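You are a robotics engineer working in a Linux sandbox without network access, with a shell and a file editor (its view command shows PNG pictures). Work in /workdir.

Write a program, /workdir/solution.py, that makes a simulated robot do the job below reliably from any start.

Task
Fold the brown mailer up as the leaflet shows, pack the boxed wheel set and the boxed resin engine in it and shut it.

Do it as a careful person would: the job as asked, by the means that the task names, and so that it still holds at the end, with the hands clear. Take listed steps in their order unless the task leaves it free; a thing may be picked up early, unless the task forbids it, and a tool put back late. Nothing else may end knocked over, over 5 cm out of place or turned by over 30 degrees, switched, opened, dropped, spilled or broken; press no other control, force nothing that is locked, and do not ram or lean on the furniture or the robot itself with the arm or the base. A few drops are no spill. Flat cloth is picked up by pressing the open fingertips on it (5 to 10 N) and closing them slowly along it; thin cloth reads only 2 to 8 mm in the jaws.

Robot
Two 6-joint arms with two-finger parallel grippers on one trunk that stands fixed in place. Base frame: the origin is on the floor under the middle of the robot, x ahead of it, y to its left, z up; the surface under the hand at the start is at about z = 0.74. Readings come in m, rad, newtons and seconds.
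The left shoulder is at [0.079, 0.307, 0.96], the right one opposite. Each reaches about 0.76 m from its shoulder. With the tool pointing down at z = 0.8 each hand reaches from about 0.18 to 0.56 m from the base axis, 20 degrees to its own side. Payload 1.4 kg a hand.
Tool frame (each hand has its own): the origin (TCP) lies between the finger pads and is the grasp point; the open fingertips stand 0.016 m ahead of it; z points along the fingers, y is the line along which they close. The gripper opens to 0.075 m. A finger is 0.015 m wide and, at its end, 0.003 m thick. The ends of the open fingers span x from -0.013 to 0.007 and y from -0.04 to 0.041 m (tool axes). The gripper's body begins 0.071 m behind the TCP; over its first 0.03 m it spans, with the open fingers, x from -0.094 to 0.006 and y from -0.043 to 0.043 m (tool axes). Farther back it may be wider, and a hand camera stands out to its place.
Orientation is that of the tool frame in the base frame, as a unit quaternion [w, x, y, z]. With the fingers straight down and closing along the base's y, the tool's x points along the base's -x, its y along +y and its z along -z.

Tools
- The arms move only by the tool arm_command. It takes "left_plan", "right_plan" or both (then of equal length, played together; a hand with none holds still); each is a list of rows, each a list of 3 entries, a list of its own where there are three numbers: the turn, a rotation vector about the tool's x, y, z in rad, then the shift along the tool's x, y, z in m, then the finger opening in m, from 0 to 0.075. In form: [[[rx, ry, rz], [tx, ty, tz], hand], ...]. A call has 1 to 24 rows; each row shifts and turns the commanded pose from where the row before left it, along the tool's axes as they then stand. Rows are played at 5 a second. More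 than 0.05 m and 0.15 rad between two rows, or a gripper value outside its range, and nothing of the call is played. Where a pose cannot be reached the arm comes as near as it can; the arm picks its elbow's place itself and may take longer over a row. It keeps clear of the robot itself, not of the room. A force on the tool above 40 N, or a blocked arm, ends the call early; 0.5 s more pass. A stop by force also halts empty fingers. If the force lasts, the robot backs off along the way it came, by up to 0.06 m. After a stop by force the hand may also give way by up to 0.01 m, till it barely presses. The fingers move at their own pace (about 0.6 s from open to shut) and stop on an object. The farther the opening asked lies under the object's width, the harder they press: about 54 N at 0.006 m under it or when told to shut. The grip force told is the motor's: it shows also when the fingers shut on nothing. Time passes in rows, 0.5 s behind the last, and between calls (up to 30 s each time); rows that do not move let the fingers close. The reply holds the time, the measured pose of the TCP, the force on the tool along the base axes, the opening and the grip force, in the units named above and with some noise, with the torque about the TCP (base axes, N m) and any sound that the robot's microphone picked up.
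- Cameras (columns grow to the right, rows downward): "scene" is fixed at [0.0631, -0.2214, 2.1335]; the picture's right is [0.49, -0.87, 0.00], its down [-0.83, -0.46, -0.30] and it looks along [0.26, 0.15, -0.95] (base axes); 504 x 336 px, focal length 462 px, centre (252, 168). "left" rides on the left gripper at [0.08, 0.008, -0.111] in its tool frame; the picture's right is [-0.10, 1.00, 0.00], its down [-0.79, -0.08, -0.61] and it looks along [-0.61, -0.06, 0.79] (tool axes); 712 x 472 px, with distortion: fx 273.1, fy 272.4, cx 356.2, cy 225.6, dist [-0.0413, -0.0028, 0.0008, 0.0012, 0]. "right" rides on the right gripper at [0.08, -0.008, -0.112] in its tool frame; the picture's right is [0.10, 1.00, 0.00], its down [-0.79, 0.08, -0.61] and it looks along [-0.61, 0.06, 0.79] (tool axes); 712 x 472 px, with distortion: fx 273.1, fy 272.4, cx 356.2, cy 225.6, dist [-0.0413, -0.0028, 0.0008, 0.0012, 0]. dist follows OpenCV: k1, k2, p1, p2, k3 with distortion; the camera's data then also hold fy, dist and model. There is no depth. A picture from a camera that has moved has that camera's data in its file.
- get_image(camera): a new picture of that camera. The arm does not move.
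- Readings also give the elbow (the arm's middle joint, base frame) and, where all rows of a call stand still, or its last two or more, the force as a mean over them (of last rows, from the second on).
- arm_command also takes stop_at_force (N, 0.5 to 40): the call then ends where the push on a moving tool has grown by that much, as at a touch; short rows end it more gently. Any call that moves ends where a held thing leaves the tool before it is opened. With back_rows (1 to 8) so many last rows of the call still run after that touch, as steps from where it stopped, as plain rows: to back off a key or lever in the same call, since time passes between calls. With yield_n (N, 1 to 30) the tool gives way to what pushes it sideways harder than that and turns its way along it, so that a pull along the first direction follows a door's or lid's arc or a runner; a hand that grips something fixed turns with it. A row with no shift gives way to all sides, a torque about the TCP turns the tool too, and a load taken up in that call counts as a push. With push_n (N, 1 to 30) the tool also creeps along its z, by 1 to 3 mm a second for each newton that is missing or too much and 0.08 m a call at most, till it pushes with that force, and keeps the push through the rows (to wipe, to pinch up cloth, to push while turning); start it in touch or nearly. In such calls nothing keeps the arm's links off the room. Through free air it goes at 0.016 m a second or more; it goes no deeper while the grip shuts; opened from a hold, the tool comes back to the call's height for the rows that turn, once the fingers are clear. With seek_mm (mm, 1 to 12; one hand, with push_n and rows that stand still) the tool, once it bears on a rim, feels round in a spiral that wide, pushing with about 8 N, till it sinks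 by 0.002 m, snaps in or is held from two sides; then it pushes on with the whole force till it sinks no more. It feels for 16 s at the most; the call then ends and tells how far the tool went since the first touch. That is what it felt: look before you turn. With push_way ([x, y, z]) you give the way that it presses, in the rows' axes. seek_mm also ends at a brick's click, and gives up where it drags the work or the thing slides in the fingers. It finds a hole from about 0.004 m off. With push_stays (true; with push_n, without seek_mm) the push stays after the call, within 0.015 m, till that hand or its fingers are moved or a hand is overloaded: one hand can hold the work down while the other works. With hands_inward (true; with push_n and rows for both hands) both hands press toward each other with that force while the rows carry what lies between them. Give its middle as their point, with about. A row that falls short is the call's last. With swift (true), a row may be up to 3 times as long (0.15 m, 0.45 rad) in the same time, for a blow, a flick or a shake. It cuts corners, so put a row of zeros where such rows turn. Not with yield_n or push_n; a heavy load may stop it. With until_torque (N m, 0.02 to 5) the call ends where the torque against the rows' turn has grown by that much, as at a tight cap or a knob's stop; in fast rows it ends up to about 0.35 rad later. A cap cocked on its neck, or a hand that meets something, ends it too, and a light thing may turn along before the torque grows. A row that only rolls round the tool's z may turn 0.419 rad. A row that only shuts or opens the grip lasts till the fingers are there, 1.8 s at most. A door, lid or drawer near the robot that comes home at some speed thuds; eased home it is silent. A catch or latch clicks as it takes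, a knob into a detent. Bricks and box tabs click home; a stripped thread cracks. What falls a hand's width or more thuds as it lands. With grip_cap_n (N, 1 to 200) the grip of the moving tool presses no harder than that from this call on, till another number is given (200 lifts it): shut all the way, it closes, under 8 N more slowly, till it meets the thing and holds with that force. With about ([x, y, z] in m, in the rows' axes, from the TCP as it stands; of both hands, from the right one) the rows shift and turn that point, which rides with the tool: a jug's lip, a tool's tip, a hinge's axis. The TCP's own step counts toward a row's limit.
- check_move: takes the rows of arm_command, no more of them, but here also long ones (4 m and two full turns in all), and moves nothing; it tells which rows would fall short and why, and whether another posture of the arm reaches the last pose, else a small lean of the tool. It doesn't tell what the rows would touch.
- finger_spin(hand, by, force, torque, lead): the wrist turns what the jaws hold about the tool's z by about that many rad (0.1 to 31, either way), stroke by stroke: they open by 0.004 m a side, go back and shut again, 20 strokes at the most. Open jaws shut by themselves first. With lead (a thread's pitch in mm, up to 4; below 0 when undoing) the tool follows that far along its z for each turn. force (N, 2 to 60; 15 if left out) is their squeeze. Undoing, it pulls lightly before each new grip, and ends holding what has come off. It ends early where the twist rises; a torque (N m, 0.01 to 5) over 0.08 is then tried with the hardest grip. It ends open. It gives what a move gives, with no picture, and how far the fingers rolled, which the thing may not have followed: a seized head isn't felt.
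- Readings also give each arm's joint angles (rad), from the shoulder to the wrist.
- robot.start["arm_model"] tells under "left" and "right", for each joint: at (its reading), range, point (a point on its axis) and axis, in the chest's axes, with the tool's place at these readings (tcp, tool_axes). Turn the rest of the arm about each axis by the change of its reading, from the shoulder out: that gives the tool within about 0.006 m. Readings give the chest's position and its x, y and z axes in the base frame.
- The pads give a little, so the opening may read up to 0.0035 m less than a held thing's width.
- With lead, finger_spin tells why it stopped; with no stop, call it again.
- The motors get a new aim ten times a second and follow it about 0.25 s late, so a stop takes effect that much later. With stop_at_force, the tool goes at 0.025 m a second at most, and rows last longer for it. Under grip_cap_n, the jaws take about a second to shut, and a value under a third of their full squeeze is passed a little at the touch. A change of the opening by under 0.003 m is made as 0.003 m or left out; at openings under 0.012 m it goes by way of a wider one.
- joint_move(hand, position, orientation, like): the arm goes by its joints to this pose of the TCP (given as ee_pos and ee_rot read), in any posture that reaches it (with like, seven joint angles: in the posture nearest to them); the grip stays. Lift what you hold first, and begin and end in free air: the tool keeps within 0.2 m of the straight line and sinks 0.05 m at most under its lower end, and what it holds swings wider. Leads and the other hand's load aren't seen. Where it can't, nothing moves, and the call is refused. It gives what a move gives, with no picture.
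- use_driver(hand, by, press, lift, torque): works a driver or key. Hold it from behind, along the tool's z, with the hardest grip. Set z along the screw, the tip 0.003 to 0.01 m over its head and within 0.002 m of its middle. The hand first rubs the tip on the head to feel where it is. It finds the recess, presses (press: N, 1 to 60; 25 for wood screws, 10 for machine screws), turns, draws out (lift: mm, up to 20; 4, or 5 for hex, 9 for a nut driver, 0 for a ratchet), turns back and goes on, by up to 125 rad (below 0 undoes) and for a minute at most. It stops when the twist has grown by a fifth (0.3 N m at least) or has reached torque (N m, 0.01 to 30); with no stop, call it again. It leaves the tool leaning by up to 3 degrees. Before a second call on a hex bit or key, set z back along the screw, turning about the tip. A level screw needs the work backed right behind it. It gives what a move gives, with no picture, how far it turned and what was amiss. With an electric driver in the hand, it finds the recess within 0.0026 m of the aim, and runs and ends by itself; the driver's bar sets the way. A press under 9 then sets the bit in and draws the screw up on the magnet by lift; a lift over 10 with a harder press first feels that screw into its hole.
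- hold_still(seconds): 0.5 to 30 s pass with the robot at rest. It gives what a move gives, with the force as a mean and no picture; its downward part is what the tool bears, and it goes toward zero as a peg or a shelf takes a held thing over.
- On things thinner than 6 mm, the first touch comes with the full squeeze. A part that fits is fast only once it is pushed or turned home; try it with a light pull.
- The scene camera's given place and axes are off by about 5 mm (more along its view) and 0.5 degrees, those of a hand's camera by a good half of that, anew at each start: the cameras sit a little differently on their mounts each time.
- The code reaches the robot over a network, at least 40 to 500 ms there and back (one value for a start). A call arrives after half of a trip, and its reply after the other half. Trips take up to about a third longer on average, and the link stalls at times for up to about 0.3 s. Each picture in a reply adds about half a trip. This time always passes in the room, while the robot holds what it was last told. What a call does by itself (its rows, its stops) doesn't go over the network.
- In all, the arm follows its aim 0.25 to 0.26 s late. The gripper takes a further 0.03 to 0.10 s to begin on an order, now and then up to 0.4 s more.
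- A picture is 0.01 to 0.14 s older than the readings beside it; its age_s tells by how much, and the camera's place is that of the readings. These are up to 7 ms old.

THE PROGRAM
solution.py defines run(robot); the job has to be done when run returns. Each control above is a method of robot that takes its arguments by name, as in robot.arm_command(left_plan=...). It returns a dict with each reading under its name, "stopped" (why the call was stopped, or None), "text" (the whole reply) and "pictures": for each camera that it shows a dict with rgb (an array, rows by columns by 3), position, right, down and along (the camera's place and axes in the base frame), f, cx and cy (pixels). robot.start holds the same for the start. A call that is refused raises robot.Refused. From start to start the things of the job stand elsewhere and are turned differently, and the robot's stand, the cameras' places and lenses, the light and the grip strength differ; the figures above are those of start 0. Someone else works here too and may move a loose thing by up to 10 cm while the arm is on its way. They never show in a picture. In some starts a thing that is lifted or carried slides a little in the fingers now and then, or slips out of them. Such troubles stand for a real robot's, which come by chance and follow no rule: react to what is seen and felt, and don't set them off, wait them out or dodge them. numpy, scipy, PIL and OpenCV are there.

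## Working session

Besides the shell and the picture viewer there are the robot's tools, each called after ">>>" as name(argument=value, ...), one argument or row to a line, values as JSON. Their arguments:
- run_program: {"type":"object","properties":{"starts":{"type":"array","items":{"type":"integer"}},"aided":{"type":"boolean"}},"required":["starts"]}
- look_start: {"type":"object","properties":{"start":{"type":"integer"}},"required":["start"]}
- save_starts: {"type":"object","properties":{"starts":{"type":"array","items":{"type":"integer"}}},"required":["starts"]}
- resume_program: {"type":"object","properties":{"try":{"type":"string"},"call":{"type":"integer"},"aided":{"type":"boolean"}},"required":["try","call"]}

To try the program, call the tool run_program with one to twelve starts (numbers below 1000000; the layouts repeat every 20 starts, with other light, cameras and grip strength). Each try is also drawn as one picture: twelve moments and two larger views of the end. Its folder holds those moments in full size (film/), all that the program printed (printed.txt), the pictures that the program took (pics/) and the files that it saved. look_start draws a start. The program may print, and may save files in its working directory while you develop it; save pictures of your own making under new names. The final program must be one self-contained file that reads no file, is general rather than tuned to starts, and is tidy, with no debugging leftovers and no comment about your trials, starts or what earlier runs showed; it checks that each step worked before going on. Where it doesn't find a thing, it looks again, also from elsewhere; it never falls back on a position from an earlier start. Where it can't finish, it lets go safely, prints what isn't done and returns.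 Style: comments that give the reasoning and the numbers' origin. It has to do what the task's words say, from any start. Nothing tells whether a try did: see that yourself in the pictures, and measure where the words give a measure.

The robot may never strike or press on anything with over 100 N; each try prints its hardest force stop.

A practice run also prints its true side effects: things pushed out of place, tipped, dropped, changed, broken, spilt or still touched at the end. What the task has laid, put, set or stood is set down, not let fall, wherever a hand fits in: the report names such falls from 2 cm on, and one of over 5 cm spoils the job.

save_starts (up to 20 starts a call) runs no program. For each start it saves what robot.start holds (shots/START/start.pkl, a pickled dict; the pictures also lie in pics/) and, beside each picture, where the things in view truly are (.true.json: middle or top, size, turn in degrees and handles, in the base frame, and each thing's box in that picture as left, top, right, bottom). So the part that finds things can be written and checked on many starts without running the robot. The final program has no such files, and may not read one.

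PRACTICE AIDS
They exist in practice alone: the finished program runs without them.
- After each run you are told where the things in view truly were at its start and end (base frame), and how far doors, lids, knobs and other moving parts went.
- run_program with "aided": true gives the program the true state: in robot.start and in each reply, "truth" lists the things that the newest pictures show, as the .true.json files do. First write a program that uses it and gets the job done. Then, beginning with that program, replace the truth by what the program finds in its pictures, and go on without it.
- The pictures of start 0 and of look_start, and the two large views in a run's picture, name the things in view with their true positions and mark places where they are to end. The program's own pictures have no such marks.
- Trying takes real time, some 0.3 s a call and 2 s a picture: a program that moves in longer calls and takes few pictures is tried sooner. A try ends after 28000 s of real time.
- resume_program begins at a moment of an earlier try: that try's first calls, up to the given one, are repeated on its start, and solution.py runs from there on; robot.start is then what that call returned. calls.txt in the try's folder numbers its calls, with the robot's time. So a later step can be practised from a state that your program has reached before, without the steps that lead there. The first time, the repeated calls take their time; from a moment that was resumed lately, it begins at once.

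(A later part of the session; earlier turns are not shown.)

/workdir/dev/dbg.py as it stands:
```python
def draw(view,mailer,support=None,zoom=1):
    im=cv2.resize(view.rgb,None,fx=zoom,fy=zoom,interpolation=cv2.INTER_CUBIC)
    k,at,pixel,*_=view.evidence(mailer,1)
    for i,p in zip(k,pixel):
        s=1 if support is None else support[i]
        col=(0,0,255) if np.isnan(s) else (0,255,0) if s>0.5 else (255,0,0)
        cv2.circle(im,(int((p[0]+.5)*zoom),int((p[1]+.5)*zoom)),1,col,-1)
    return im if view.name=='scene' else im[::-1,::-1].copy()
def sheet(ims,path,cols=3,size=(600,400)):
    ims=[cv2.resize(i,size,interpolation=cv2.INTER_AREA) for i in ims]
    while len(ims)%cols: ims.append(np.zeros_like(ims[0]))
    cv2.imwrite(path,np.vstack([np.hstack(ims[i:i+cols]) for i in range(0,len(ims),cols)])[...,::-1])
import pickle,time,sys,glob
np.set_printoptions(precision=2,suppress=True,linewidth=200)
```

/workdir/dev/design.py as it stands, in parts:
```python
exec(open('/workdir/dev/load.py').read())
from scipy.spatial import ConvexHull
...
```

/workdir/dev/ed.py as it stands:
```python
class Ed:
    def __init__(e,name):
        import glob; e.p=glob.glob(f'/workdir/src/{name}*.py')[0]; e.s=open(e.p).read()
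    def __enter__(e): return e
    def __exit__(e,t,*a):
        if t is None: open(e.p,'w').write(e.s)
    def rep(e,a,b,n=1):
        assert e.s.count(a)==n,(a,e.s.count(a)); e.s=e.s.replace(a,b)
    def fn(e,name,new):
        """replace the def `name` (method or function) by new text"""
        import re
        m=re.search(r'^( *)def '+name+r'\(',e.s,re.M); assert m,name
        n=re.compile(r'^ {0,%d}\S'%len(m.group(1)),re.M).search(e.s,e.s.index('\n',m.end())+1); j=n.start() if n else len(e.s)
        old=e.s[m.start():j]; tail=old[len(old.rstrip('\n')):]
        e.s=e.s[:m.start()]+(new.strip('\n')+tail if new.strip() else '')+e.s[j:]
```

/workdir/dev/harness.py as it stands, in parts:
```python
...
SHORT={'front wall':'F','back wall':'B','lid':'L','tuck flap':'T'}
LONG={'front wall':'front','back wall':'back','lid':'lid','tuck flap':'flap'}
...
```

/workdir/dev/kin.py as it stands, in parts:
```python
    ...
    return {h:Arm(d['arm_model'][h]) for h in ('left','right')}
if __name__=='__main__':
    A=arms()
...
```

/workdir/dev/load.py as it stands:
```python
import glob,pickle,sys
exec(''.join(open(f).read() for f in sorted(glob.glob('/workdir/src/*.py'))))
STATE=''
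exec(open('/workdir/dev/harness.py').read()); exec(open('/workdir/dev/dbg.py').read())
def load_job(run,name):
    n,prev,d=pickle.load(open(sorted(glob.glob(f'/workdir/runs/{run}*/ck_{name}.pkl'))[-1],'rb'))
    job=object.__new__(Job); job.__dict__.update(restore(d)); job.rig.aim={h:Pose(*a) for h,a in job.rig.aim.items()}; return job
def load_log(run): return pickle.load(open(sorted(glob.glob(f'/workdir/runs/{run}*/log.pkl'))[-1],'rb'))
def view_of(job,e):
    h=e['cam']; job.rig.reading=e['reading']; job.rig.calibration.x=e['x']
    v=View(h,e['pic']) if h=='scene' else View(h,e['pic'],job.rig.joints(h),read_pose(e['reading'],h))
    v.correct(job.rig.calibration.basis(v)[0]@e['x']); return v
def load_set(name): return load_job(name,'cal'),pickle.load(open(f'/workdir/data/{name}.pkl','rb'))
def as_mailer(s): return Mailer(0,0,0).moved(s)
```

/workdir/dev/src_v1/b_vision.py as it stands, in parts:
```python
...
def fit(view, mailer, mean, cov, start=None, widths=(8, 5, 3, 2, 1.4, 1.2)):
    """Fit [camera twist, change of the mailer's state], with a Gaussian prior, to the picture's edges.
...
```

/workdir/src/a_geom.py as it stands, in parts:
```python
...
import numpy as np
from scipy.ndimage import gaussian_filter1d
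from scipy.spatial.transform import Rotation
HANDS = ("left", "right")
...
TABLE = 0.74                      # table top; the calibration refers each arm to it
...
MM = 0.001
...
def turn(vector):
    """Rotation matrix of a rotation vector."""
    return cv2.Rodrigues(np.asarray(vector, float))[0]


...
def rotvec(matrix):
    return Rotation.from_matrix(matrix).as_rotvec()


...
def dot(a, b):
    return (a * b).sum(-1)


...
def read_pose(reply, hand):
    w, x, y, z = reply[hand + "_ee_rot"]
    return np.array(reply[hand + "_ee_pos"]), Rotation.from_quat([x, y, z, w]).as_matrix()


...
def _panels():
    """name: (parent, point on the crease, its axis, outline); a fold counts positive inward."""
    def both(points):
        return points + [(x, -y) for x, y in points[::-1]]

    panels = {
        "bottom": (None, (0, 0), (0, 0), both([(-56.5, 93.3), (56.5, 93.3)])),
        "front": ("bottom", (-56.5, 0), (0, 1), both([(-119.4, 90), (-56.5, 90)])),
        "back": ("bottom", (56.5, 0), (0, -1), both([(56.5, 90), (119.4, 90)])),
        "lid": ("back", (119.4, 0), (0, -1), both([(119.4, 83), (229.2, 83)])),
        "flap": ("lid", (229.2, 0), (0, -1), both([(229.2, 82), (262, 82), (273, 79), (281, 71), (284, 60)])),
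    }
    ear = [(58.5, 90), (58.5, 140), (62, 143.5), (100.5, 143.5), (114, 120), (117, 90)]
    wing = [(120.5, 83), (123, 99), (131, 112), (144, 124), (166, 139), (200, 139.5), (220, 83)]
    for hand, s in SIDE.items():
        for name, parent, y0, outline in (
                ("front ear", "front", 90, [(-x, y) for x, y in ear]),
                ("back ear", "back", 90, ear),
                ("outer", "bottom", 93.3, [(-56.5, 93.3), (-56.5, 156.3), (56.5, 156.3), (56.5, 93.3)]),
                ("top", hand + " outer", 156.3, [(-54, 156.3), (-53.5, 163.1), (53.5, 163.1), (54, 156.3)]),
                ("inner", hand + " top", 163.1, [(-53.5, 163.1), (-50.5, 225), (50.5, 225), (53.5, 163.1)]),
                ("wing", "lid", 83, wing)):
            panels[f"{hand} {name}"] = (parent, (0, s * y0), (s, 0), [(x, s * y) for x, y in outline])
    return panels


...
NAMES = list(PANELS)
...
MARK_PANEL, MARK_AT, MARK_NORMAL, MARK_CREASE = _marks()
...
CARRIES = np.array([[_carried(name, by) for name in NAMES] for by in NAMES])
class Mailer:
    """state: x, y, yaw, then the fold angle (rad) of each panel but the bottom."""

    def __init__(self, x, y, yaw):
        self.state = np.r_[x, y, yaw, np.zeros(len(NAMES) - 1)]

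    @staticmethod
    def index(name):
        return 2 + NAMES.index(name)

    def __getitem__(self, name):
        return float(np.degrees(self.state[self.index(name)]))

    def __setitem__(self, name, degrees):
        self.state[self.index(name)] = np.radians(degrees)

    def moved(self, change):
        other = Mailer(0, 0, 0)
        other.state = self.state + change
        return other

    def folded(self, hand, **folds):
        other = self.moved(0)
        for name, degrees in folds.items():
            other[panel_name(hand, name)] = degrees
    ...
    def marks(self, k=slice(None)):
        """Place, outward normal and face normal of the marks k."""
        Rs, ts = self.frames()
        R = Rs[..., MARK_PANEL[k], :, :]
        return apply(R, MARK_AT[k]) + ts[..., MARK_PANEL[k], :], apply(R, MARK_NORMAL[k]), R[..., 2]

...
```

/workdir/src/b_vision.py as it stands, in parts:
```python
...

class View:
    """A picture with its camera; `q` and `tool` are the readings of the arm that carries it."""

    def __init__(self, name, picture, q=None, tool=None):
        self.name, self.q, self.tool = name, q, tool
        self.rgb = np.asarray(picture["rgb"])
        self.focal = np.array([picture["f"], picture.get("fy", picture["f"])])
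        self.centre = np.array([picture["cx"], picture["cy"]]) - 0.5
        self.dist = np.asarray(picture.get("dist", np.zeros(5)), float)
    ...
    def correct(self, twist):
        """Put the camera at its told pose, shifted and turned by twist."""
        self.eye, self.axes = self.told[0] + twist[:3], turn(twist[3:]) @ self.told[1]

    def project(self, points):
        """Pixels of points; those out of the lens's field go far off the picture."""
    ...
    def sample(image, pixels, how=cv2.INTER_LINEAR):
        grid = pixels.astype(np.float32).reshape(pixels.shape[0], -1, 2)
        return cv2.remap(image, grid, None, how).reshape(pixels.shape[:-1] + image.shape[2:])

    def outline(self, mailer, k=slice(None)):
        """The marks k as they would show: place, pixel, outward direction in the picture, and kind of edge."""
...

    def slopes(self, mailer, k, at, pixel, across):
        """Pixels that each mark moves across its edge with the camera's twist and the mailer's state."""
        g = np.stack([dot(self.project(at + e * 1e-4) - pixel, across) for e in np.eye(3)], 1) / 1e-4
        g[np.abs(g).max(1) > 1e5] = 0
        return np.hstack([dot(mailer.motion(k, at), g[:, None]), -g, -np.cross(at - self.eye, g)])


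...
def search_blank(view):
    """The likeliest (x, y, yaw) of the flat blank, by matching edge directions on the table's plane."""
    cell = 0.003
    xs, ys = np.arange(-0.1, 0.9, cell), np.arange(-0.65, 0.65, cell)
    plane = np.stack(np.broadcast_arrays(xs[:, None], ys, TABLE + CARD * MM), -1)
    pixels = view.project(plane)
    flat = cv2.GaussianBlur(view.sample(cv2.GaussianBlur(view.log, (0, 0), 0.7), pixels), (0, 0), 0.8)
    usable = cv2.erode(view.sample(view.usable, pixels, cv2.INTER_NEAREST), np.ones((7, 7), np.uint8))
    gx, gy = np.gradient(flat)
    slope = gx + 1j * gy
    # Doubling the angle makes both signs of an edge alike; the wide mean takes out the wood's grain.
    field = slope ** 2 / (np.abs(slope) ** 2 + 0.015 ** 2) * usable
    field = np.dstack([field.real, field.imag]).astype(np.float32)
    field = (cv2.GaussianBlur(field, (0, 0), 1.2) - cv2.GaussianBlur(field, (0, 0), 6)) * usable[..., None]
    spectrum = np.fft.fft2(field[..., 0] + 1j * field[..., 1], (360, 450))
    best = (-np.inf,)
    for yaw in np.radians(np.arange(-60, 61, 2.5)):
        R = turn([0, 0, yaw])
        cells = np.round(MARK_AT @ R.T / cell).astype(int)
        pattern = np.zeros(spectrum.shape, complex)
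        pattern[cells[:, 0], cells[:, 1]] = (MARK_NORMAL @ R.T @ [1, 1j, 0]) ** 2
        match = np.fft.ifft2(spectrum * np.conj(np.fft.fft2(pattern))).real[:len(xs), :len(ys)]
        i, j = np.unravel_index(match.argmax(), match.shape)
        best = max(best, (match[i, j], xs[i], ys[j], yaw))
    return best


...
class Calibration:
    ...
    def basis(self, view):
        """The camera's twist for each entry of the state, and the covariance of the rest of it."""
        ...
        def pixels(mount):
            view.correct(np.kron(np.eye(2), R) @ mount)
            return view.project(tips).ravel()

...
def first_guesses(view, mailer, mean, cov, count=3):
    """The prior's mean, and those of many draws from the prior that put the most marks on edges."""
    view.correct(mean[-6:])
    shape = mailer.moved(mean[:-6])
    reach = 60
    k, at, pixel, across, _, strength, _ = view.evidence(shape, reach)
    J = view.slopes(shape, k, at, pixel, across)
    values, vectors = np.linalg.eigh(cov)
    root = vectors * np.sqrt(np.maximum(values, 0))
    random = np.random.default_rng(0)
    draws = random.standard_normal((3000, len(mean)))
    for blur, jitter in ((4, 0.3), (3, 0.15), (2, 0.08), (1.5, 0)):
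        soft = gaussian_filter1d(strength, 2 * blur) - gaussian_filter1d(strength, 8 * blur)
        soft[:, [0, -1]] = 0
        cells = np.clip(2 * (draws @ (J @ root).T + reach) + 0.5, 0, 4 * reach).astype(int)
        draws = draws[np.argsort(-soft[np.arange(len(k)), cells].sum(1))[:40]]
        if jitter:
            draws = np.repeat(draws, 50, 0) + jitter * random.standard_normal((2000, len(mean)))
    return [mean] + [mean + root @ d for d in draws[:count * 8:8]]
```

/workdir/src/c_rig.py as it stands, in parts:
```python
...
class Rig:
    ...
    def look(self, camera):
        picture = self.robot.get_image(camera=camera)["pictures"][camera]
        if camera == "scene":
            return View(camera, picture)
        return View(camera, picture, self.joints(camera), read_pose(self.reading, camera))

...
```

View /workdir/v/a.png

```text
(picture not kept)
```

```bash
cd /workdir; cat > /tmp/e1.py <<'EOF'
exec(open('/workdir/dev/ed.py').read())
with Ed('a_') as e:
    e.rep("[(229.2, 82), (262, 82), (273, 79), (281, 71), (284, 60)]","[(229.2, 78.7), (264, 78.7), (274, 76), (281.3, 68.7), (284, 58.7)]")
    e.rep("[(120.5, 83), (123, 99), (131, 112), (144, 124), (166, 139), (200, 139.5), (220, 83)]","[(121, 83), (123, 91.5), (130.5, 106), (144, 120), (166, 136.3), (201.5, 136.3), (219, 83)]")
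    e.rep("from scipy.ndimage import","from scipy.linalg import block_diag\nfrom scipy.ndimage import")
with Ed('b_') as e:
    e.fn('__init__','''
    # Corners of a finger (mm, tool frame, y from its pad): the tip, the foot and the palm.
    FINGER = np.array([(x, y, z) for xs, ys, z in (((-8, 5), (0, 3), 16), ((-88, 7), (0, 23), -58), ((-94, 7), (0, 30), -95))
                       for x in xs for y in ys]) * MM

    def __init__(self, name, picture, q=None, tool=None, opening=0):
        self.name, self.q, self.tool = name, q, tool
        self.rgb = np.asarray(picture["rgb"])
        self.focal = np.array([picture["f"], picture.get("fy", picture["f"])])
        self.centre = np.array([picture["cx"], picture["cy"]]) - 0.5
        self.dist = np.asarray(picture.get("dist", np.zeros(5)), float)
        axes = np.array([picture["right"], picture["down"], picture["along"]]).T
        self.told = np.array(picture["position"], float), turn(rotvec(axes))
        self.eye, self.axes = self.told
        colour = self.rgb.astype(np.float32)
        self.log = np.log((colour[..., 0] + colour[..., 1]) / 2 + 8)
        # Card and wood are warm in colour, and the card is the redder one. The robot is dark grey.
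        red, green, blue = np.log(blur(colour, 1) + 3).transpose(2, 0, 1)
        self.warm = red - blue > 0.25
        self.hue = (red - green - 0.45 * (green - blue)) * self.warm
        robot = cv2.morphologyEx(np.uint8((red - blue < 0.35) & (red < np.log(110))), cv2.MORPH_OPEN, np.ones((5, 5)))
        for side in (-1, 1) if tool else ():
            corners = tool[0] + (self.FINGER + [0, opening / 2, 0]) * [1, side, 1] @ tool[1].T
            cv2.fillConvexPoly(robot, cv2.convexHull(self.project(corners).astype(np.int32)), 1)
        self.usable = 1 - cv2.dilate(robot, np.ones((9, 9)))
        self.fields = {}
''')
    e.rep('''    def slopes(self''','''    def field(self, width):
        """Edge direction and the slope of the hue at each pixel, smeared over `width` pixels."""
        if width not in self.fields:
            edges = edge_field(blur(self.log, 0.9), 0.02, self.usable, width, 3 * width + 3)
            redder = np.dstack(np.gradient(blur(self.hue, width + 0.5))[::-1]) * (width + 0.5)
            self.fields[width] = np.dstack([edges, redder])
        return self.fields[width]

    def score(self, mailer, k, width):
        """A quick measure of how well the marks k lie on edges, for many states of the mailer at once."""
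        at, pixel, across, kind = self.outline(mailer, k)
        field, (c, s) = self.sample(self.field(width), pixel), np.moveaxis(across, -1, 0)
        edge = (field[..., 0] * (c * c - s * s) + field[..., 1] * 2 * c * s) * (1 + width / 2)
        redder = np.tanh(-dot(field[..., 2:], across) / 0.015) * (kind == RIM)
        return ((edge + P['hue'] * redder - P['base']) * (kind != HIDDEN) * self.sample(self.usable, pixel, cv2.INTER_NEAREST)).sum(-1)

    def slopes(self''')
    e.rep('''class View:''','''P = dict(hue=0.5, base=0.2)


def blur(image, width):
    return cv2.GaussianBlur(image, (0, 0), width)


def edge_field(image, faint, usable, width, surround):
    """Cosine and sine of twice the slope's direction, which makes both signs of an edge alike.

    Slopes under `faint` count little, and taking off the surround's mean removes the wood's grain."""
    down, right = np.gradient(image)
    field = np.dstack([right ** 2 - down ** 2, 2 * right * down]) * (usable / (right ** 2 + down ** 2 + faint ** 2))[..., None]
    return (blur(field, width) - blur(field, surround)) * usable[..., None]


class View:''')
    e.rep('''    usable = cv2.erode(view.sample(view.usable, pixels, cv2.INTER_NEAREST), np.ones((7, 7), np.uint8))
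    gx, gy = np.gradient(flat)
    slope = gx + 1j * gy
    # Doubling the angle makes both signs of an edge alike; the wide mean takes out the wood's grain.
    field = slope ** 2 / (np.abs(slope) ** 2 + 0.015 ** 2) * usable
    field = np.dstack([field.real, field.imag]).astype(np.float32)
    field = (cv2.GaussianBlur(field, (0, 0), 1.2) - cv2.GaussianBlur(field, (0, 0), 6)) * usable[..., None]
    spectrum = np.fft.fft2(field[..., 0] + 1j * field[..., 1], (360, 450))''','''    warm = cv2.morphologyEx(np.uint8(view.warm), cv2.MORPH_CLOSE, np.ones((5, 5)))
    usable = cv2.erode(view.sample(view.usable * warm, pixels, cv2.INTER_NEAREST), np.ones((7, 7)))
    spectrum = np.fft.fft2(edge_field(flat, 0.015, usable, 1.2, 6) @ [-1, 1j], (360, 450))''')
    e.rep("cv2.GaussianBlur(view.sample(cv2.GaussianBlur(view.log, (0, 0), 0.7), pixels), (0, 0), 0.8)","blur(view.sample(blur(view.log, 0.7), pixels), 0.8)")
    e.rep("for blur, jitter in","for width, jitter in"); e.rep("2 * blur) - gaussian_filter1d(strength, 8 * blur)","2 * width) - gaussian_filter1d(strength, 8 * width)")
    e.s=e.s.rstrip('\n')+'''


class Sighting:
    """Finds the mailer's place and folds in a pair of pictures, from how it stood and how it should stand now."""

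    def __init__(self, views, calibration, before, expected, firm):
        self.views, self.before, self.expected = views, before, expected
        self.free = np.array([name not in firm for name in NAMES[1:]])
        self.change = expected.state - before.state
        # Folds that were not worked on keep their angle within a few degrees; the narrow tops hardly show theirs.
        folds = [0.02 if name.endswith("top") else 0.06 for name in NAMES[1:]]
        self.spread = np.r_[0.05, 0.05, 0.3, (folds + 0.15 * np.abs(self.change[3:])) * self.free]
        bases = [calibration.basis(view) for view in views]
        self.twists = np.concatenate([A @ calibration.x for A, _ in bases])
        self.cov = block_diag(np.diag(self.spread ** 2), *(A @ calibration.cov @ A.T + play for A, play in bases))
        self.aim(self.twists)
        self.random = np.random.default_rng(0)

    def aim(self, twists):
        for view, twist in zip(self.views, twists.reshape(-1, 6)):
            view.correct(twist)

    def scores(self, states, k, width):
        return np.concatenate([sum(view.score(Mailer.of(batch), k, width) for view in self.views)
                               for batch in np.array_split(states, 1 + len(states) // 100)])

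    def refine(self, state, widths=(4, 2.5, 1.6, 1.2)):
        """The nearest good fit: its worth, the state, the cameras' twists and the share of marks that found an edge."""
        size = len(state)
        z, _, support = fit(self.views, Mailer.of(state), np.r_[np.zeros(size), self.twists], self.cov, widths=widths)
        state = state + z[:size]
        return self.scores(state[None], slice(None), 1.2)[0] - self.cost(state), state, z[size:], np.nanmean(support)

    def cost(self, states):
        """What the pictures must gain to make us believe in folds other than the expected ones."""
        off = (states - self.expected.state)[..., 3:]
        beyond = np.abs(off + self.change[3:] / 2) - np.abs(self.change[3:]) / 2
        return (P['c1'] * np.abs(off) + P['c2'] * np.maximum(beyond, 0)).sum(-1)

    def places(self, state, reach, count):
        """The best few places for this shape of the mailer, by drawing at random and closing in on the best draws."""
        states = np.tile(state, (count, 1))
        states[:, :3] += self.random.uniform(-1, 1, (count, 3)) * reach - self.random.uniform(0, 1, (count, 1)) ** 3 * self.change[:3]
        for width, jitter in ((4, 0.005), (4, 0.003), (2, 0.0015), (2, 0)):
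            states = states[np.argsort(-self.scores(states, slice(None, None, 9), width))[:12]]
            if jitter:
                states = np.repeat(states, 8, 0)
                states[:, :3] += self.random.normal(0, jitter, (len(states), 3)) * [1, 1, 7]
        return states[:1]

    def refold(self, best):
        """Swing each fold through its range, and keep what fits the pictures better."""
        angles = np.radians(np.arange(-36, 141, 3))
        for i in np.flatnonzero(self.free) + 1:
            if NAMES[i].endswith("top"):
                continue
            self.aim(best[2])
            k = np.flatnonzero(CARRIES[i, MARK_PANEL])[::2]
            states = np.tile(best[1], (len(angles) + 1, 1))
            states[1:, 2 + i] = angles
            sunk = Mailer.of(states).marks(k)[0][..., 2].min(1) < TABLE - 0.004
            worth = 2 * self.scores(states, k, 2) - self.cost(states) - 1000 * sunk
            worth[1:][np.abs(angles - best[1][2 + i]) < 0.1] = -np.inf
            j = 1 + worth[1:].argmax()
            if worth[j] > worth[0] - P['try']:
                best = max(best, self.refine(states[j]), key=lambda fitted: fitted[0])
        return best

    def solve(self):
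        starts = [self.expected.state, *self.places(self.expected.state, (0.02, 0.02, 0.12), 300)]
        best = self.refold(max(map(self.refine, starts), key=lambda fitted: fitted[0]))
        self.aim(best[2])
        return best


P.update({'c1': 5, 'c2': 20, 'try': 3})


'''
with Ed('a_') as e:
    e.fn('moved','''
    @staticmethod
    def of(state):
        """A mailer in that state; with several states in rows, the geometry is worked out for all at once."""
        mailer = Mailer(0, 0, 0)
        mailer.state = state
        return mailer

    def moved(self, change):
        return Mailer.of(self.state + change)
''')
with Ed('c_') as e:
    e.rep("read_pose(self.reading, camera))","read_pose(self.reading, camera), self.reading[camera + \"_grip_width\"])")
EOF
python3 /tmp/e1.py; sed -i "s/read_pose(e\['reading'\],h))/read_pose(e['reading'],h),e['reading'][h+'_grip_width'])/" dev/load.py
cat > dev/ev.py <<'EOF'
# ev.py MODE [k=v ...] [RUN ...]: tracker errors on the logged surveys
import os; os.environ['OMP_NUM_THREADS']=os.environ['OPENBLAS_NUM_THREADS']='1'
exec(open('/workdir/dev/load.py').read()); cv2.setNumThreads(1)
from multiprocessing import Pool
K=['x','y','a']+[[SHORT[k] for k,v in LONG.items() if v==n][0] for n in NAMES[1:]]; U=np.r_[1000,1000,[57.3]*17]
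def firm_of(st):
    m=Mailer.of(st); f=set()
    for h in HANDS:
        if m[h+' top']>74: f|={h+' '+n for n in('outer','top','inner','front ear','back ear')}|{'front','back'}
    return f
def merge(d):
    d=d.copy()
    for h in 'lr': d[K.index(h+'i')]+=d[K.index(h+'t')]; d[K.index(h+'t')]=0
    return d
def case(job,S,i,mode):
    s=S[i]; last,prior=s['last'].copy(),s['prior'].copy()
    if mode=='fail':
        if i+1==len(S) or 'roll' in s['step'] and 'roll' in S[i+1]['step']: return
        last,prior=s['true'].copy(),S[i+1]['prior'].copy()
    if mode=='move':
        r=np.random.default_rng(i+s['n']); a=r.uniform(0,6.3); d=np.r_[np.cos(a),np.sin(a),0]*r.uniform(0.02,0.1)+[0,0,r.uniform(-.25,.25)]; last[:3]+=d; prior[:3]+=d
    firm=firm_of(last); views=[view_of(job,e) for e in s['pics']]
    return Sighting(views,job.rig.calibration,Mailer.of(last),Mailer.of(prior),firm)
def one(a):
    name,mode=a; job,S=load_set(name); out=[]
    for i,s in enumerate(S):
        if (np.abs(s['true']-s['prior'])[:2].max()>0.04 and 'roll' in s['step']): break
        if i%int(P.get('every',1)): continue
        t=time.time(); g=case(job,S,i,mode)
        if g is None: continue
        r=g.solve(); t=time.time()-t; out.append((name,i,s['step'],merge((r[1]-s['true'])*U),r[0],r[3],t,merge(s['true']*U),merge(g.expected.state*U),g.refine(s['true'])[0]))
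    return out
if __name__=='__main__' and sys.argv[0].endswith('ev.py'):
    P.update({a.split('=')[0]:float(a.split('=')[1]) for a in sys.argv[2:] if '=' in a}); pats=[a for a in sys.argv[2:] if '=' not in a] or ['']
    names=[f[14:-4] for p in pats for f in sorted(glob.glob(f'/workdir/data/{p}*.pkl'))]
    R=sum(Pool(2).map(one,[(n,sys.argv[1]) for n in names],1),[]); pickle.dump(R,open('/tmp/ev.pkl','wb'))
    lim=np.r_[5,5,2.5,[9]*16]; bad=[r for r in R if (np.abs(r[3])>lim).any()]
    for r in bad[:int(P.get('show',40))]: print(r[0][1:3]+'_'+r[0][-2:],r[1],r[2].replace('the ','')[:18],'w%.0f/%.0f s%.2f'%(r[4],r[9],r[5]),' '.join('%s%+.0f(t%.0f e%.0f)'%(k,x,t,e) for k,x,l,t,e in zip(K,r[3],lim,r[7],r[8]) if abs(x)>l)[:110])
    D=np.array([r[3] for r in R]); print(len(bad),'bad of',len(R),'t %.2f'%np.mean([r[6] for r in R]),'support',np.percentile([r[5] for r in R],[0,2,50]).round(2).tolist())
    print(' '.join('%s%+.1f/%.1f'%(k,m,s) for k,m,s in zip(K,np.median(D,0),np.percentile(np.abs(D),90,0))))
EOF
time python3 dev/ev.py ok 094
```

```text
94_23 9 raise back wall w374/373 s0.74 rw-11(t0 e0)
94_23 24 bend right side in w386/384 s0.78 lw-10(t-11 e-12)
94_23 41 shut lid w206/198 s0.79 T+11(t119 e109)
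94_23 42 shut lid w500/497 s0.85 x-5(t369 e382)
94_32 23 roll left side ove w352/347 s0.75 lbe+11(t91 e96)
94_33 6 raise back wall w353/356 s0.76 rw-11(t0 e0)
94_33 19 raise left side w371/377 s0.77 lw-15(t-11 e-11)
94_33 23 roll left side ove w299/259 s0.74 li-10(t179 e180)
94_37 28 roll right side ov w314/341 s0.72 ri-14(t93 e65)
9 bad of 188 t 0.71 support [0.69, 0.71, 0.77]
x-2.0/3.4 y-0.2/1.6 a-0.1/0.7 F+0.0/1.9 B+0.1/1.0 L-0.0/1.2 T+0.5/2.2 lfe+0.7/2.3 lbe+0.0/2.1 lo+0.1/1.0 lt+0.0/0.0 li+0.4/2.2 lw+0.9/4.3 rfe+0.6/3.3 rbe+0.5/2.4 ro+0.3/1.2 rt+0.0/0.0 ri+0.1/2.5 rw+0.2/2.8
real	1m27.666s
user	2m23.544s
sys	0m1.371s
```

```bash
cd /workdir && ls . src dev data bak && wc src/* && cat src/a_geom.py
```

```text
.:
bak
data
dev
pics
runs
shots
solution.py
src
start0
v

bak:
src_0530

data:
092_start21.pkl
092_start22.pkl
092_start26.pkl
092_start29.pkl
092_start34.pkl
092_start35.pkl
093_start23.pkl
093_start25.pkl
093_start27.pkl
093_start28.pkl
093_start30.pkl
093_start31.pkl
094_start23.pkl
094_start30.pkl
094_start31.pkl
094_start32.pkl
094_start33.pkl
094_start37.pkl

dev:
d1.py
dbg.py
design.py
dry.py
e1.py
e2.py
ed.py
ev.py
fit1.pkl
fit1.py
fit2.py
fitk.py
fitkeep.py
fitkeep2.py
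fric.py
handshape.py
harness.py
keep.pkl
keepfit.pkl
keepmodel.py
kin.py
layouts.py
layouts2.py
lib0.py
load.py
log.sh
margins.py
mk.py
mkset.py
model0.py
part.sh
show.py
src_v1
steps.py
steps.sh
strokes.py
t_cal.py
tab.py
vis0.py
why.py
x1.py
x2.py
x_pack.py
x_tuck.py
x_wings.py

src:
a_geom.py
b_vision.py
c_rig.py
d_job.py
e_fold.py
f_pack.py
g_lid.py
  302  1706 12520 src/a_geom.py
  370  2643 20106 src/b_vision.py
  176  1204  9716 src/c_rig.py
  114   692  5738 src/d_job.py
  386  2457 21332 src/e_fold.py
   70   387  3503 src/f_pack.py
  110   691  6075 src/g_lid.py
 1528  9780 78990 total
import itertools
import re
from typing import NamedTuple

import cv2
import numpy as np
from scipy.linalg import block_diag
from scipy.ndimage import gaussian_filter1d
from scipy.spatial.transform import Rotation

HANDS = ("left", "right")
SIDE = {"left": 1, "right": -1}
OTHER = {"left": "right", "right": "left"}
TABLE = 0.74                      # table top; the calibration refers each arm to it
DOWN = np.diag([-1.0, 1.0, -1.0])  # fingers straight down, closing along y
OPEN = 0.075
MM = 0.001
CAMERA = np.array([0.08, 0.0, -0.111])   # a hand camera's place in its tool frame


# --------------------------------------------------------------------------- geometry

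def turn(vector):
    """Rotation matrix of a rotation vector."""
    return cv2.Rodrigues(np.asarray(vector, float))[0]


def rot(axis, degrees):
    return turn(np.eye(3)["xyz".index(axis)] * np.radians(degrees))


def rotvec(matrix):
    return Rotation.from_matrix(matrix).as_rotvec()


def unit(v):
    return v / (np.linalg.norm(v, axis=-1, keepdims=True) + 1e-12)


def limited(v, most):
    return v * min(1, most / (np.linalg.norm(v) + 1e-12))


def dot(a, b):
    return (a * b).sum(-1)


def apply(matrices, vectors):
    return np.einsum("...ij,...j->...i", matrices, vectors)


def read_pose(reply, hand):
    w, x, y, z = reply[hand + "_ee_rot"]
    return np.array(reply[hand + "_ee_pos"]), Rotation.from_quat([x, y, z, w]).as_matrix()


class Arm:
    """Kinematics of one arm, and a linear model of how its true pose differs from the read one."""

    JOINTS = [0, 1, 3, 4, 5, 6]   # the third of the seven readings is a dummy
    # Spread of the error terms: six joint zeros, sag of four joints, shift and tilt of the arm's foot.
    SPREAD = np.r_[np.radians([0.7, 1.0, 1.0, 3.5, 3.0, 3.0]), np.radians([0.5, 0.4, 0.6, 0.6]),
                   0.013, 0.011, 0.008, np.radians([0.8, 1.2])]
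    STIFFNESS = np.array([80, 80, 80, 10, 10, 10])   # N m / rad: motor torque over the joint's lag
    DRAG = np.radians([0.17, 0.4, 0.35, 0.25, 0.25, 0.28])   # friction leaves a joint this far behind

    def __init__(self, model, chest):
        j = self.JOINTS
        self.q0 = np.array(model["at"])[j]
        self.limits = np.array(model["range"])[j]
        self.points = np.array(model["point"])[j] + chest
        self.axes = unit(np.array(model["axis"])[j])
        self.tcp = np.array(model["tcp"]) + chest
        self.tool = turn(rotvec(np.array(model["tool_axes"]).T))

    def forward(self, q):
        """TCP, tool axes, and a point and the direction of each joint's axis."""
        R, t, points, axes = np.eye(3), np.zeros(3), [], []
        for point, axis, angle in zip(self.points, self.axes, q - self.q0):
            points.append(R @ point + t)
            axes.append(R @ axis)
            R = R @ turn(axis * angle)
            t = points[-1] - R @ point
        return R @ self.tcp + t, R @ self.tool, np.array(points), np.array(axes)

    def inverse(self, p, R, q):
        """Joint angles for a pose, starting from q, and by how much (m) they miss it.

        A degree counts as one millimetre only, so at a joint's end the hand leans and keeps its place."""
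        low, high = (self.limits + [0.03, -0.03]).T
        for _ in range(30):
            p1, R1, points, axes = self.forward(q)
            miss = np.r_[p - p1, 0.057 * rotvec(R @ R1.T)]
            J = np.vstack([np.cross(axes, p1 - points).T, 0.057 * axes.T])
            for _ in range(3):
                step = np.linalg.solve(J.T @ J + 5e-5 * np.eye(6), J.T @ miss)
                blocked = (step > 0) & (q >= high) | (step < 0) & (q <= low)
                if not blocked.any():
                    break
                J = J * ~blocked
            if np.abs(step).max() < 2e-4:
                break
            q = np.clip(q + step * min(1.0, 0.4 / np.abs(step).max()), low, high)
        return q, np.linalg.norm(miss)

    def jacobian(self, q, at):
        """Shift of the point `at` and turn of the tool for each joint's turn."""
        _, _, points, axes = self.forward(q)
        return np.vstack([np.cross(axes, at - points).T, axes.T])

    def lead(self, q, at, force):
        """The joint angles to command so that the soft arm stands at q and pushes with `force` at `at`."""
        q = q + force @ self.jacobian(q, at)[:3] / self.STIFFNESS
        return np.clip(q, self.limits[:, 0] + 0.03, self.limits[:, 1] - 0.03)

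    def error_basis(self, q, at):
        """Shift of the point `at` and turn of the tool for each error term."""
        _, R, points, axes = self.forward(q)
        J = self.jacobian(q, at)
        # A joint sags with the lever of the hand's weight, here as a share of the longest lever.
        lever = dot(axes, np.cross(points[5] - points, [0, 0, -1.0]))[1:5] / [0.45, 0.3, 0.11, 0.04]
        tilt = np.vstack([np.cross(np.eye(3)[:2], at - points[0]).T, np.eye(3)[:, :2]])
        return np.hstack([J, J[:, 1:5] * lever, np.eye(6)[:, :3], tilt])


# --------------------------------------------------------------------------- the mailer

# Mailer frame: origin on the table under the middle of the bottom, x toward the lid, y to the left.
# Sizes in mm, as measured on the flat blank.
CARD = 2.8
HALF_X, HALF_Y, WALL = 56.5, 93.3, 63.0


def _panels():
    """name: (parent, point on the crease, its axis, outline); a fold counts positive inward."""
    def both(points):
        return points + [(x, -y) for x, y in points[::-1]]

    panels = {
        "bottom": (None, (0, 0), (0, 0), both([(-56.5, 93.3), (56.5, 93.3)])),
        "front": ("bottom", (-56.5, 0), (0, 1), both([(-119.4, 90), (-56.5, 90)])),
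        "back": ("bottom", (56.5, 0), (0, -1), both([(56.5, 90), (119.4, 90)])),
        "lid": ("back", (119.4, 0), (0, -1), both([(119.4, 83), (229.2, 83)])),
        "flap": ("lid", (229.2, 0), (0, -1), both([(229.2, 78.7), (264, 78.7), (274, 76), (281.3, 68.7), (284, 58.7)])),
    }
    ear = [(58.5, 90), (58.5, 140), (62, 143.5), (100.5, 143.5), (114, 120), (117, 90)]
    wing = [(121, 83), (123, 91.5), (130.5, 106), (144, 120), (166, 136.3), (201.5, 136.3), (219, 83)]
    for hand, s in SIDE.items():
        for name, parent, y0, outline in (
                ("front ear", "front", 90, [(-x, y) for x, y in ear]),
                ("back ear", "back", 90, ear),
                ("outer", "bottom", 93.3, [(-56.5, 93.3), (-56.5, 156.3), (56.5, 156.3), (56.5, 93.3)]),
                ("top", hand + " outer", 156.3, [(-54, 156.3), (-53.5, 163.1), (53.5, 163.1), (54, 156.3)]),
                ("inner", hand + " top", 163.1, [(-53.5, 163.1), (-50.5, 225), (50.5, 225), (53.5, 163.1)]),
                ("wing", "lid", 83, wing)):
            panels[f"{hand} {name}"] = (parent, (0, s * y0), (s, 0), [(x, s * y) for x, y in outline])
    return panels


PANELS = _panels()
NAMES = list(PANELS)


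def panel_name(hand, name):
    """The full name of a panel; of a pair, the one on that hand's side."""
    name = name.replace("_", " ")
    return name if name in PANELS else f"{hand} {name}"


def _sides(name):
    """(start, end, outward normal) of each side of a panel's outline, in m."""
    corners = np.array([(x, y, 0) for x, y in PANELS[name][3]]) * MM
    for a, b in zip(corners, np.roll(corners, -1, 0)):
        normal = unit(np.cross(b - a, [0, 0, 1]))
        yield a, b, normal * np.sign(normal @ (a - corners.mean(0)))


def _marks():
    """Points every 4 mm along cut edges and creases: panel, place, outward normal, is-crease."""
    def on_crease(point, name):
        _, (x, y), axis, outline = PANELS[name]
        k = 1 if axis[0] else 0
        ends = [c[1 - k] for c in outline if c[k] == (x, y)[k]]
        return abs(point[k] / MM - (x, y)[k]) < 0.1 and min(ends) - 8 < point[1 - k] / MM < max(ends) + 8

    rows = []
    for i, name in enumerate(NAMES):
        children = [n for n in NAMES if PANELS[n][0] == name]
        for a, b, normal in _sides(name):
            count = int(np.linalg.norm(b - a) / 0.004)
            for share in (np.arange(count if count > 1 else 0) + 0.5) / max(count, 1):
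                point = a + (b - a) * share
                if not any(on_crease(point, child) for child in children):
                    rows.append((i, point, normal, i > 0 and on_crease(point, name)))
    return [np.array(column) for column in zip(*rows)]


MARK_PANEL, MARK_AT, MARK_NORMAL, MARK_CREASE = _marks()
# Each panel drawn on the flat blank, one cell to the mm: SHAPES[panel, y + 300, x + 300].
SHAPES = np.array([cv2.fillPoly(np.zeros((600, 600), np.uint8), [np.round(np.add(outline, 300)).astype(np.int32)], 1) > 0
                   for *_, outline in PANELS.values()])
PIVOTS = np.array([(*point, 0) for _, point, _, _ in PANELS.values()]) * MM
HINGES = np.array([(*axis, parent is None) for parent, _, axis, _ in PANELS.values()], float)


def _carried(name, by):
    return name is not None and (name == by or _carried(PANELS[name][0], by))


CARRIES = np.array([[_carried(name, by) for name in NAMES] for by in NAMES])


class Mailer:
    """state: x, y, yaw, then the fold angle (rad) of each panel but the bottom."""

    def __init__(self, x, y, yaw):
        self.state = np.r_[x, y, yaw, np.zeros(len(NAMES) - 1)]

    @staticmethod
    def index(name):
        return 2 + NAMES.index(name)

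    def __getitem__(self, name):
        return float(np.degrees(self.state[self.index(name)]))

    def __setitem__(self, name, degrees):
        self.state[self.index(name)] = np.radians(degrees)

    @staticmethod
    def of(state):
        """A mailer in that state; with several states in rows, the geometry is worked out for all at once."""
        mailer = Mailer(0, 0, 0)
        mailer.state = state
        return mailer

    def moved(self, change):
        return Mailer.of(self.state + change)

    def folded(self, hand, **folds):
        other = self.moved(0)
        for name, degrees in folds.items():
            other[panel_name(hand, name)] = degrees
        return other

    @property
    def axes(self):
        return turn([0, 0, self.state[2]])

    @property
    def origin(self):
        return np.array([self.state[0], self.state[1], TABLE])

    def frames(self):
        """For each panel the turn and shift that take its flat mid-plane to the base frame."""
        turns = self.state[..., 2:, None] * HINGES
        Rs = Rotation.from_rotvec(turns.reshape(-1, 3)).as_matrix().reshape(*turns.shape, 3)
        ts = PIVOTS - apply(Rs, PIVOTS)
        ts[..., 0, :2], ts[..., 0, 2] = self.state[..., :2], TABLE + CARD / 2 * MM
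        for i, name in enumerate(NAMES[1:], 1):
            k = NAMES.index(PANELS[name][0])
            ts[..., i, :] = ts[..., k, :] + apply(Rs[..., k, :, :], ts[..., i, :])
            Rs[..., i, :, :] = Rs[..., k, :, :] @ Rs[..., i, :, :]
        return Rs, ts

    def marks(self, k=slice(None)):
        """Place, outward normal and face normal of the marks k."""
        Rs, ts = self.frames()
        R = Rs[..., MARK_PANEL[k], :, :]
        return apply(R, MARK_AT[k]) + ts[..., MARK_PANEL[k], :], apply(R, MARK_NORMAL[k]), R[..., 2]

    def cover(self, eye, points):
        """Whether a panel hides each point from `eye`, and whether the line of sight meets any panel at all."""
        Rs, ts = (part.astype(np.float32) for part in self.frames())
        start = (eye - ts).astype(np.float32)[..., None, :] @ Rs
        ray = (points - eye).astype(np.float32)[..., None, :, :] @ Rs
        share = -start[..., 2] / (ray[..., 2] + 1e-9)
        x, y = (np.clip((start[..., i] + ray[..., i] * share) / MM + 300.5, 0, 599).astype(np.int32) for i in (0, 1))
        meets = SHAPES.take((np.arange(len(NAMES), dtype=np.int32)[:, None] * 600 + y) * 600 + x) & (share > 0)
        return (meets & ((1 - share) * np.abs(ray[..., 2]) > 2 * MM)).any(-2), meets.any(-2)

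    def motion(self, k, at):
        """How the marks k move with each entry of the state: (marks, state, 3)."""
        Rs, ts = self.frames()
        turning = np.cross(apply(Rs, HINGES), at[:, None] - apply(Rs, PIVOTS) - ts) * CARRIES.T[MARK_PANEL[k], :, None]
        return np.hstack([np.tile(np.eye(3)[:2], (len(k), 1, 1)), turning])


class Item(NamedTuple):
    """One of the boxes to pack: its size (mm), and where it lies, with its length along `yaw`."""
    name: str
    size: tuple
    origin: np.ndarray = None
    yaw: float = 0.0

    @property
    def axes(self):
        return turn([0, 0, self.yaw])


ITEMS = Item("wheel set", (85, 48, 19)), Item("resin engine", (75, 45, 18))
```

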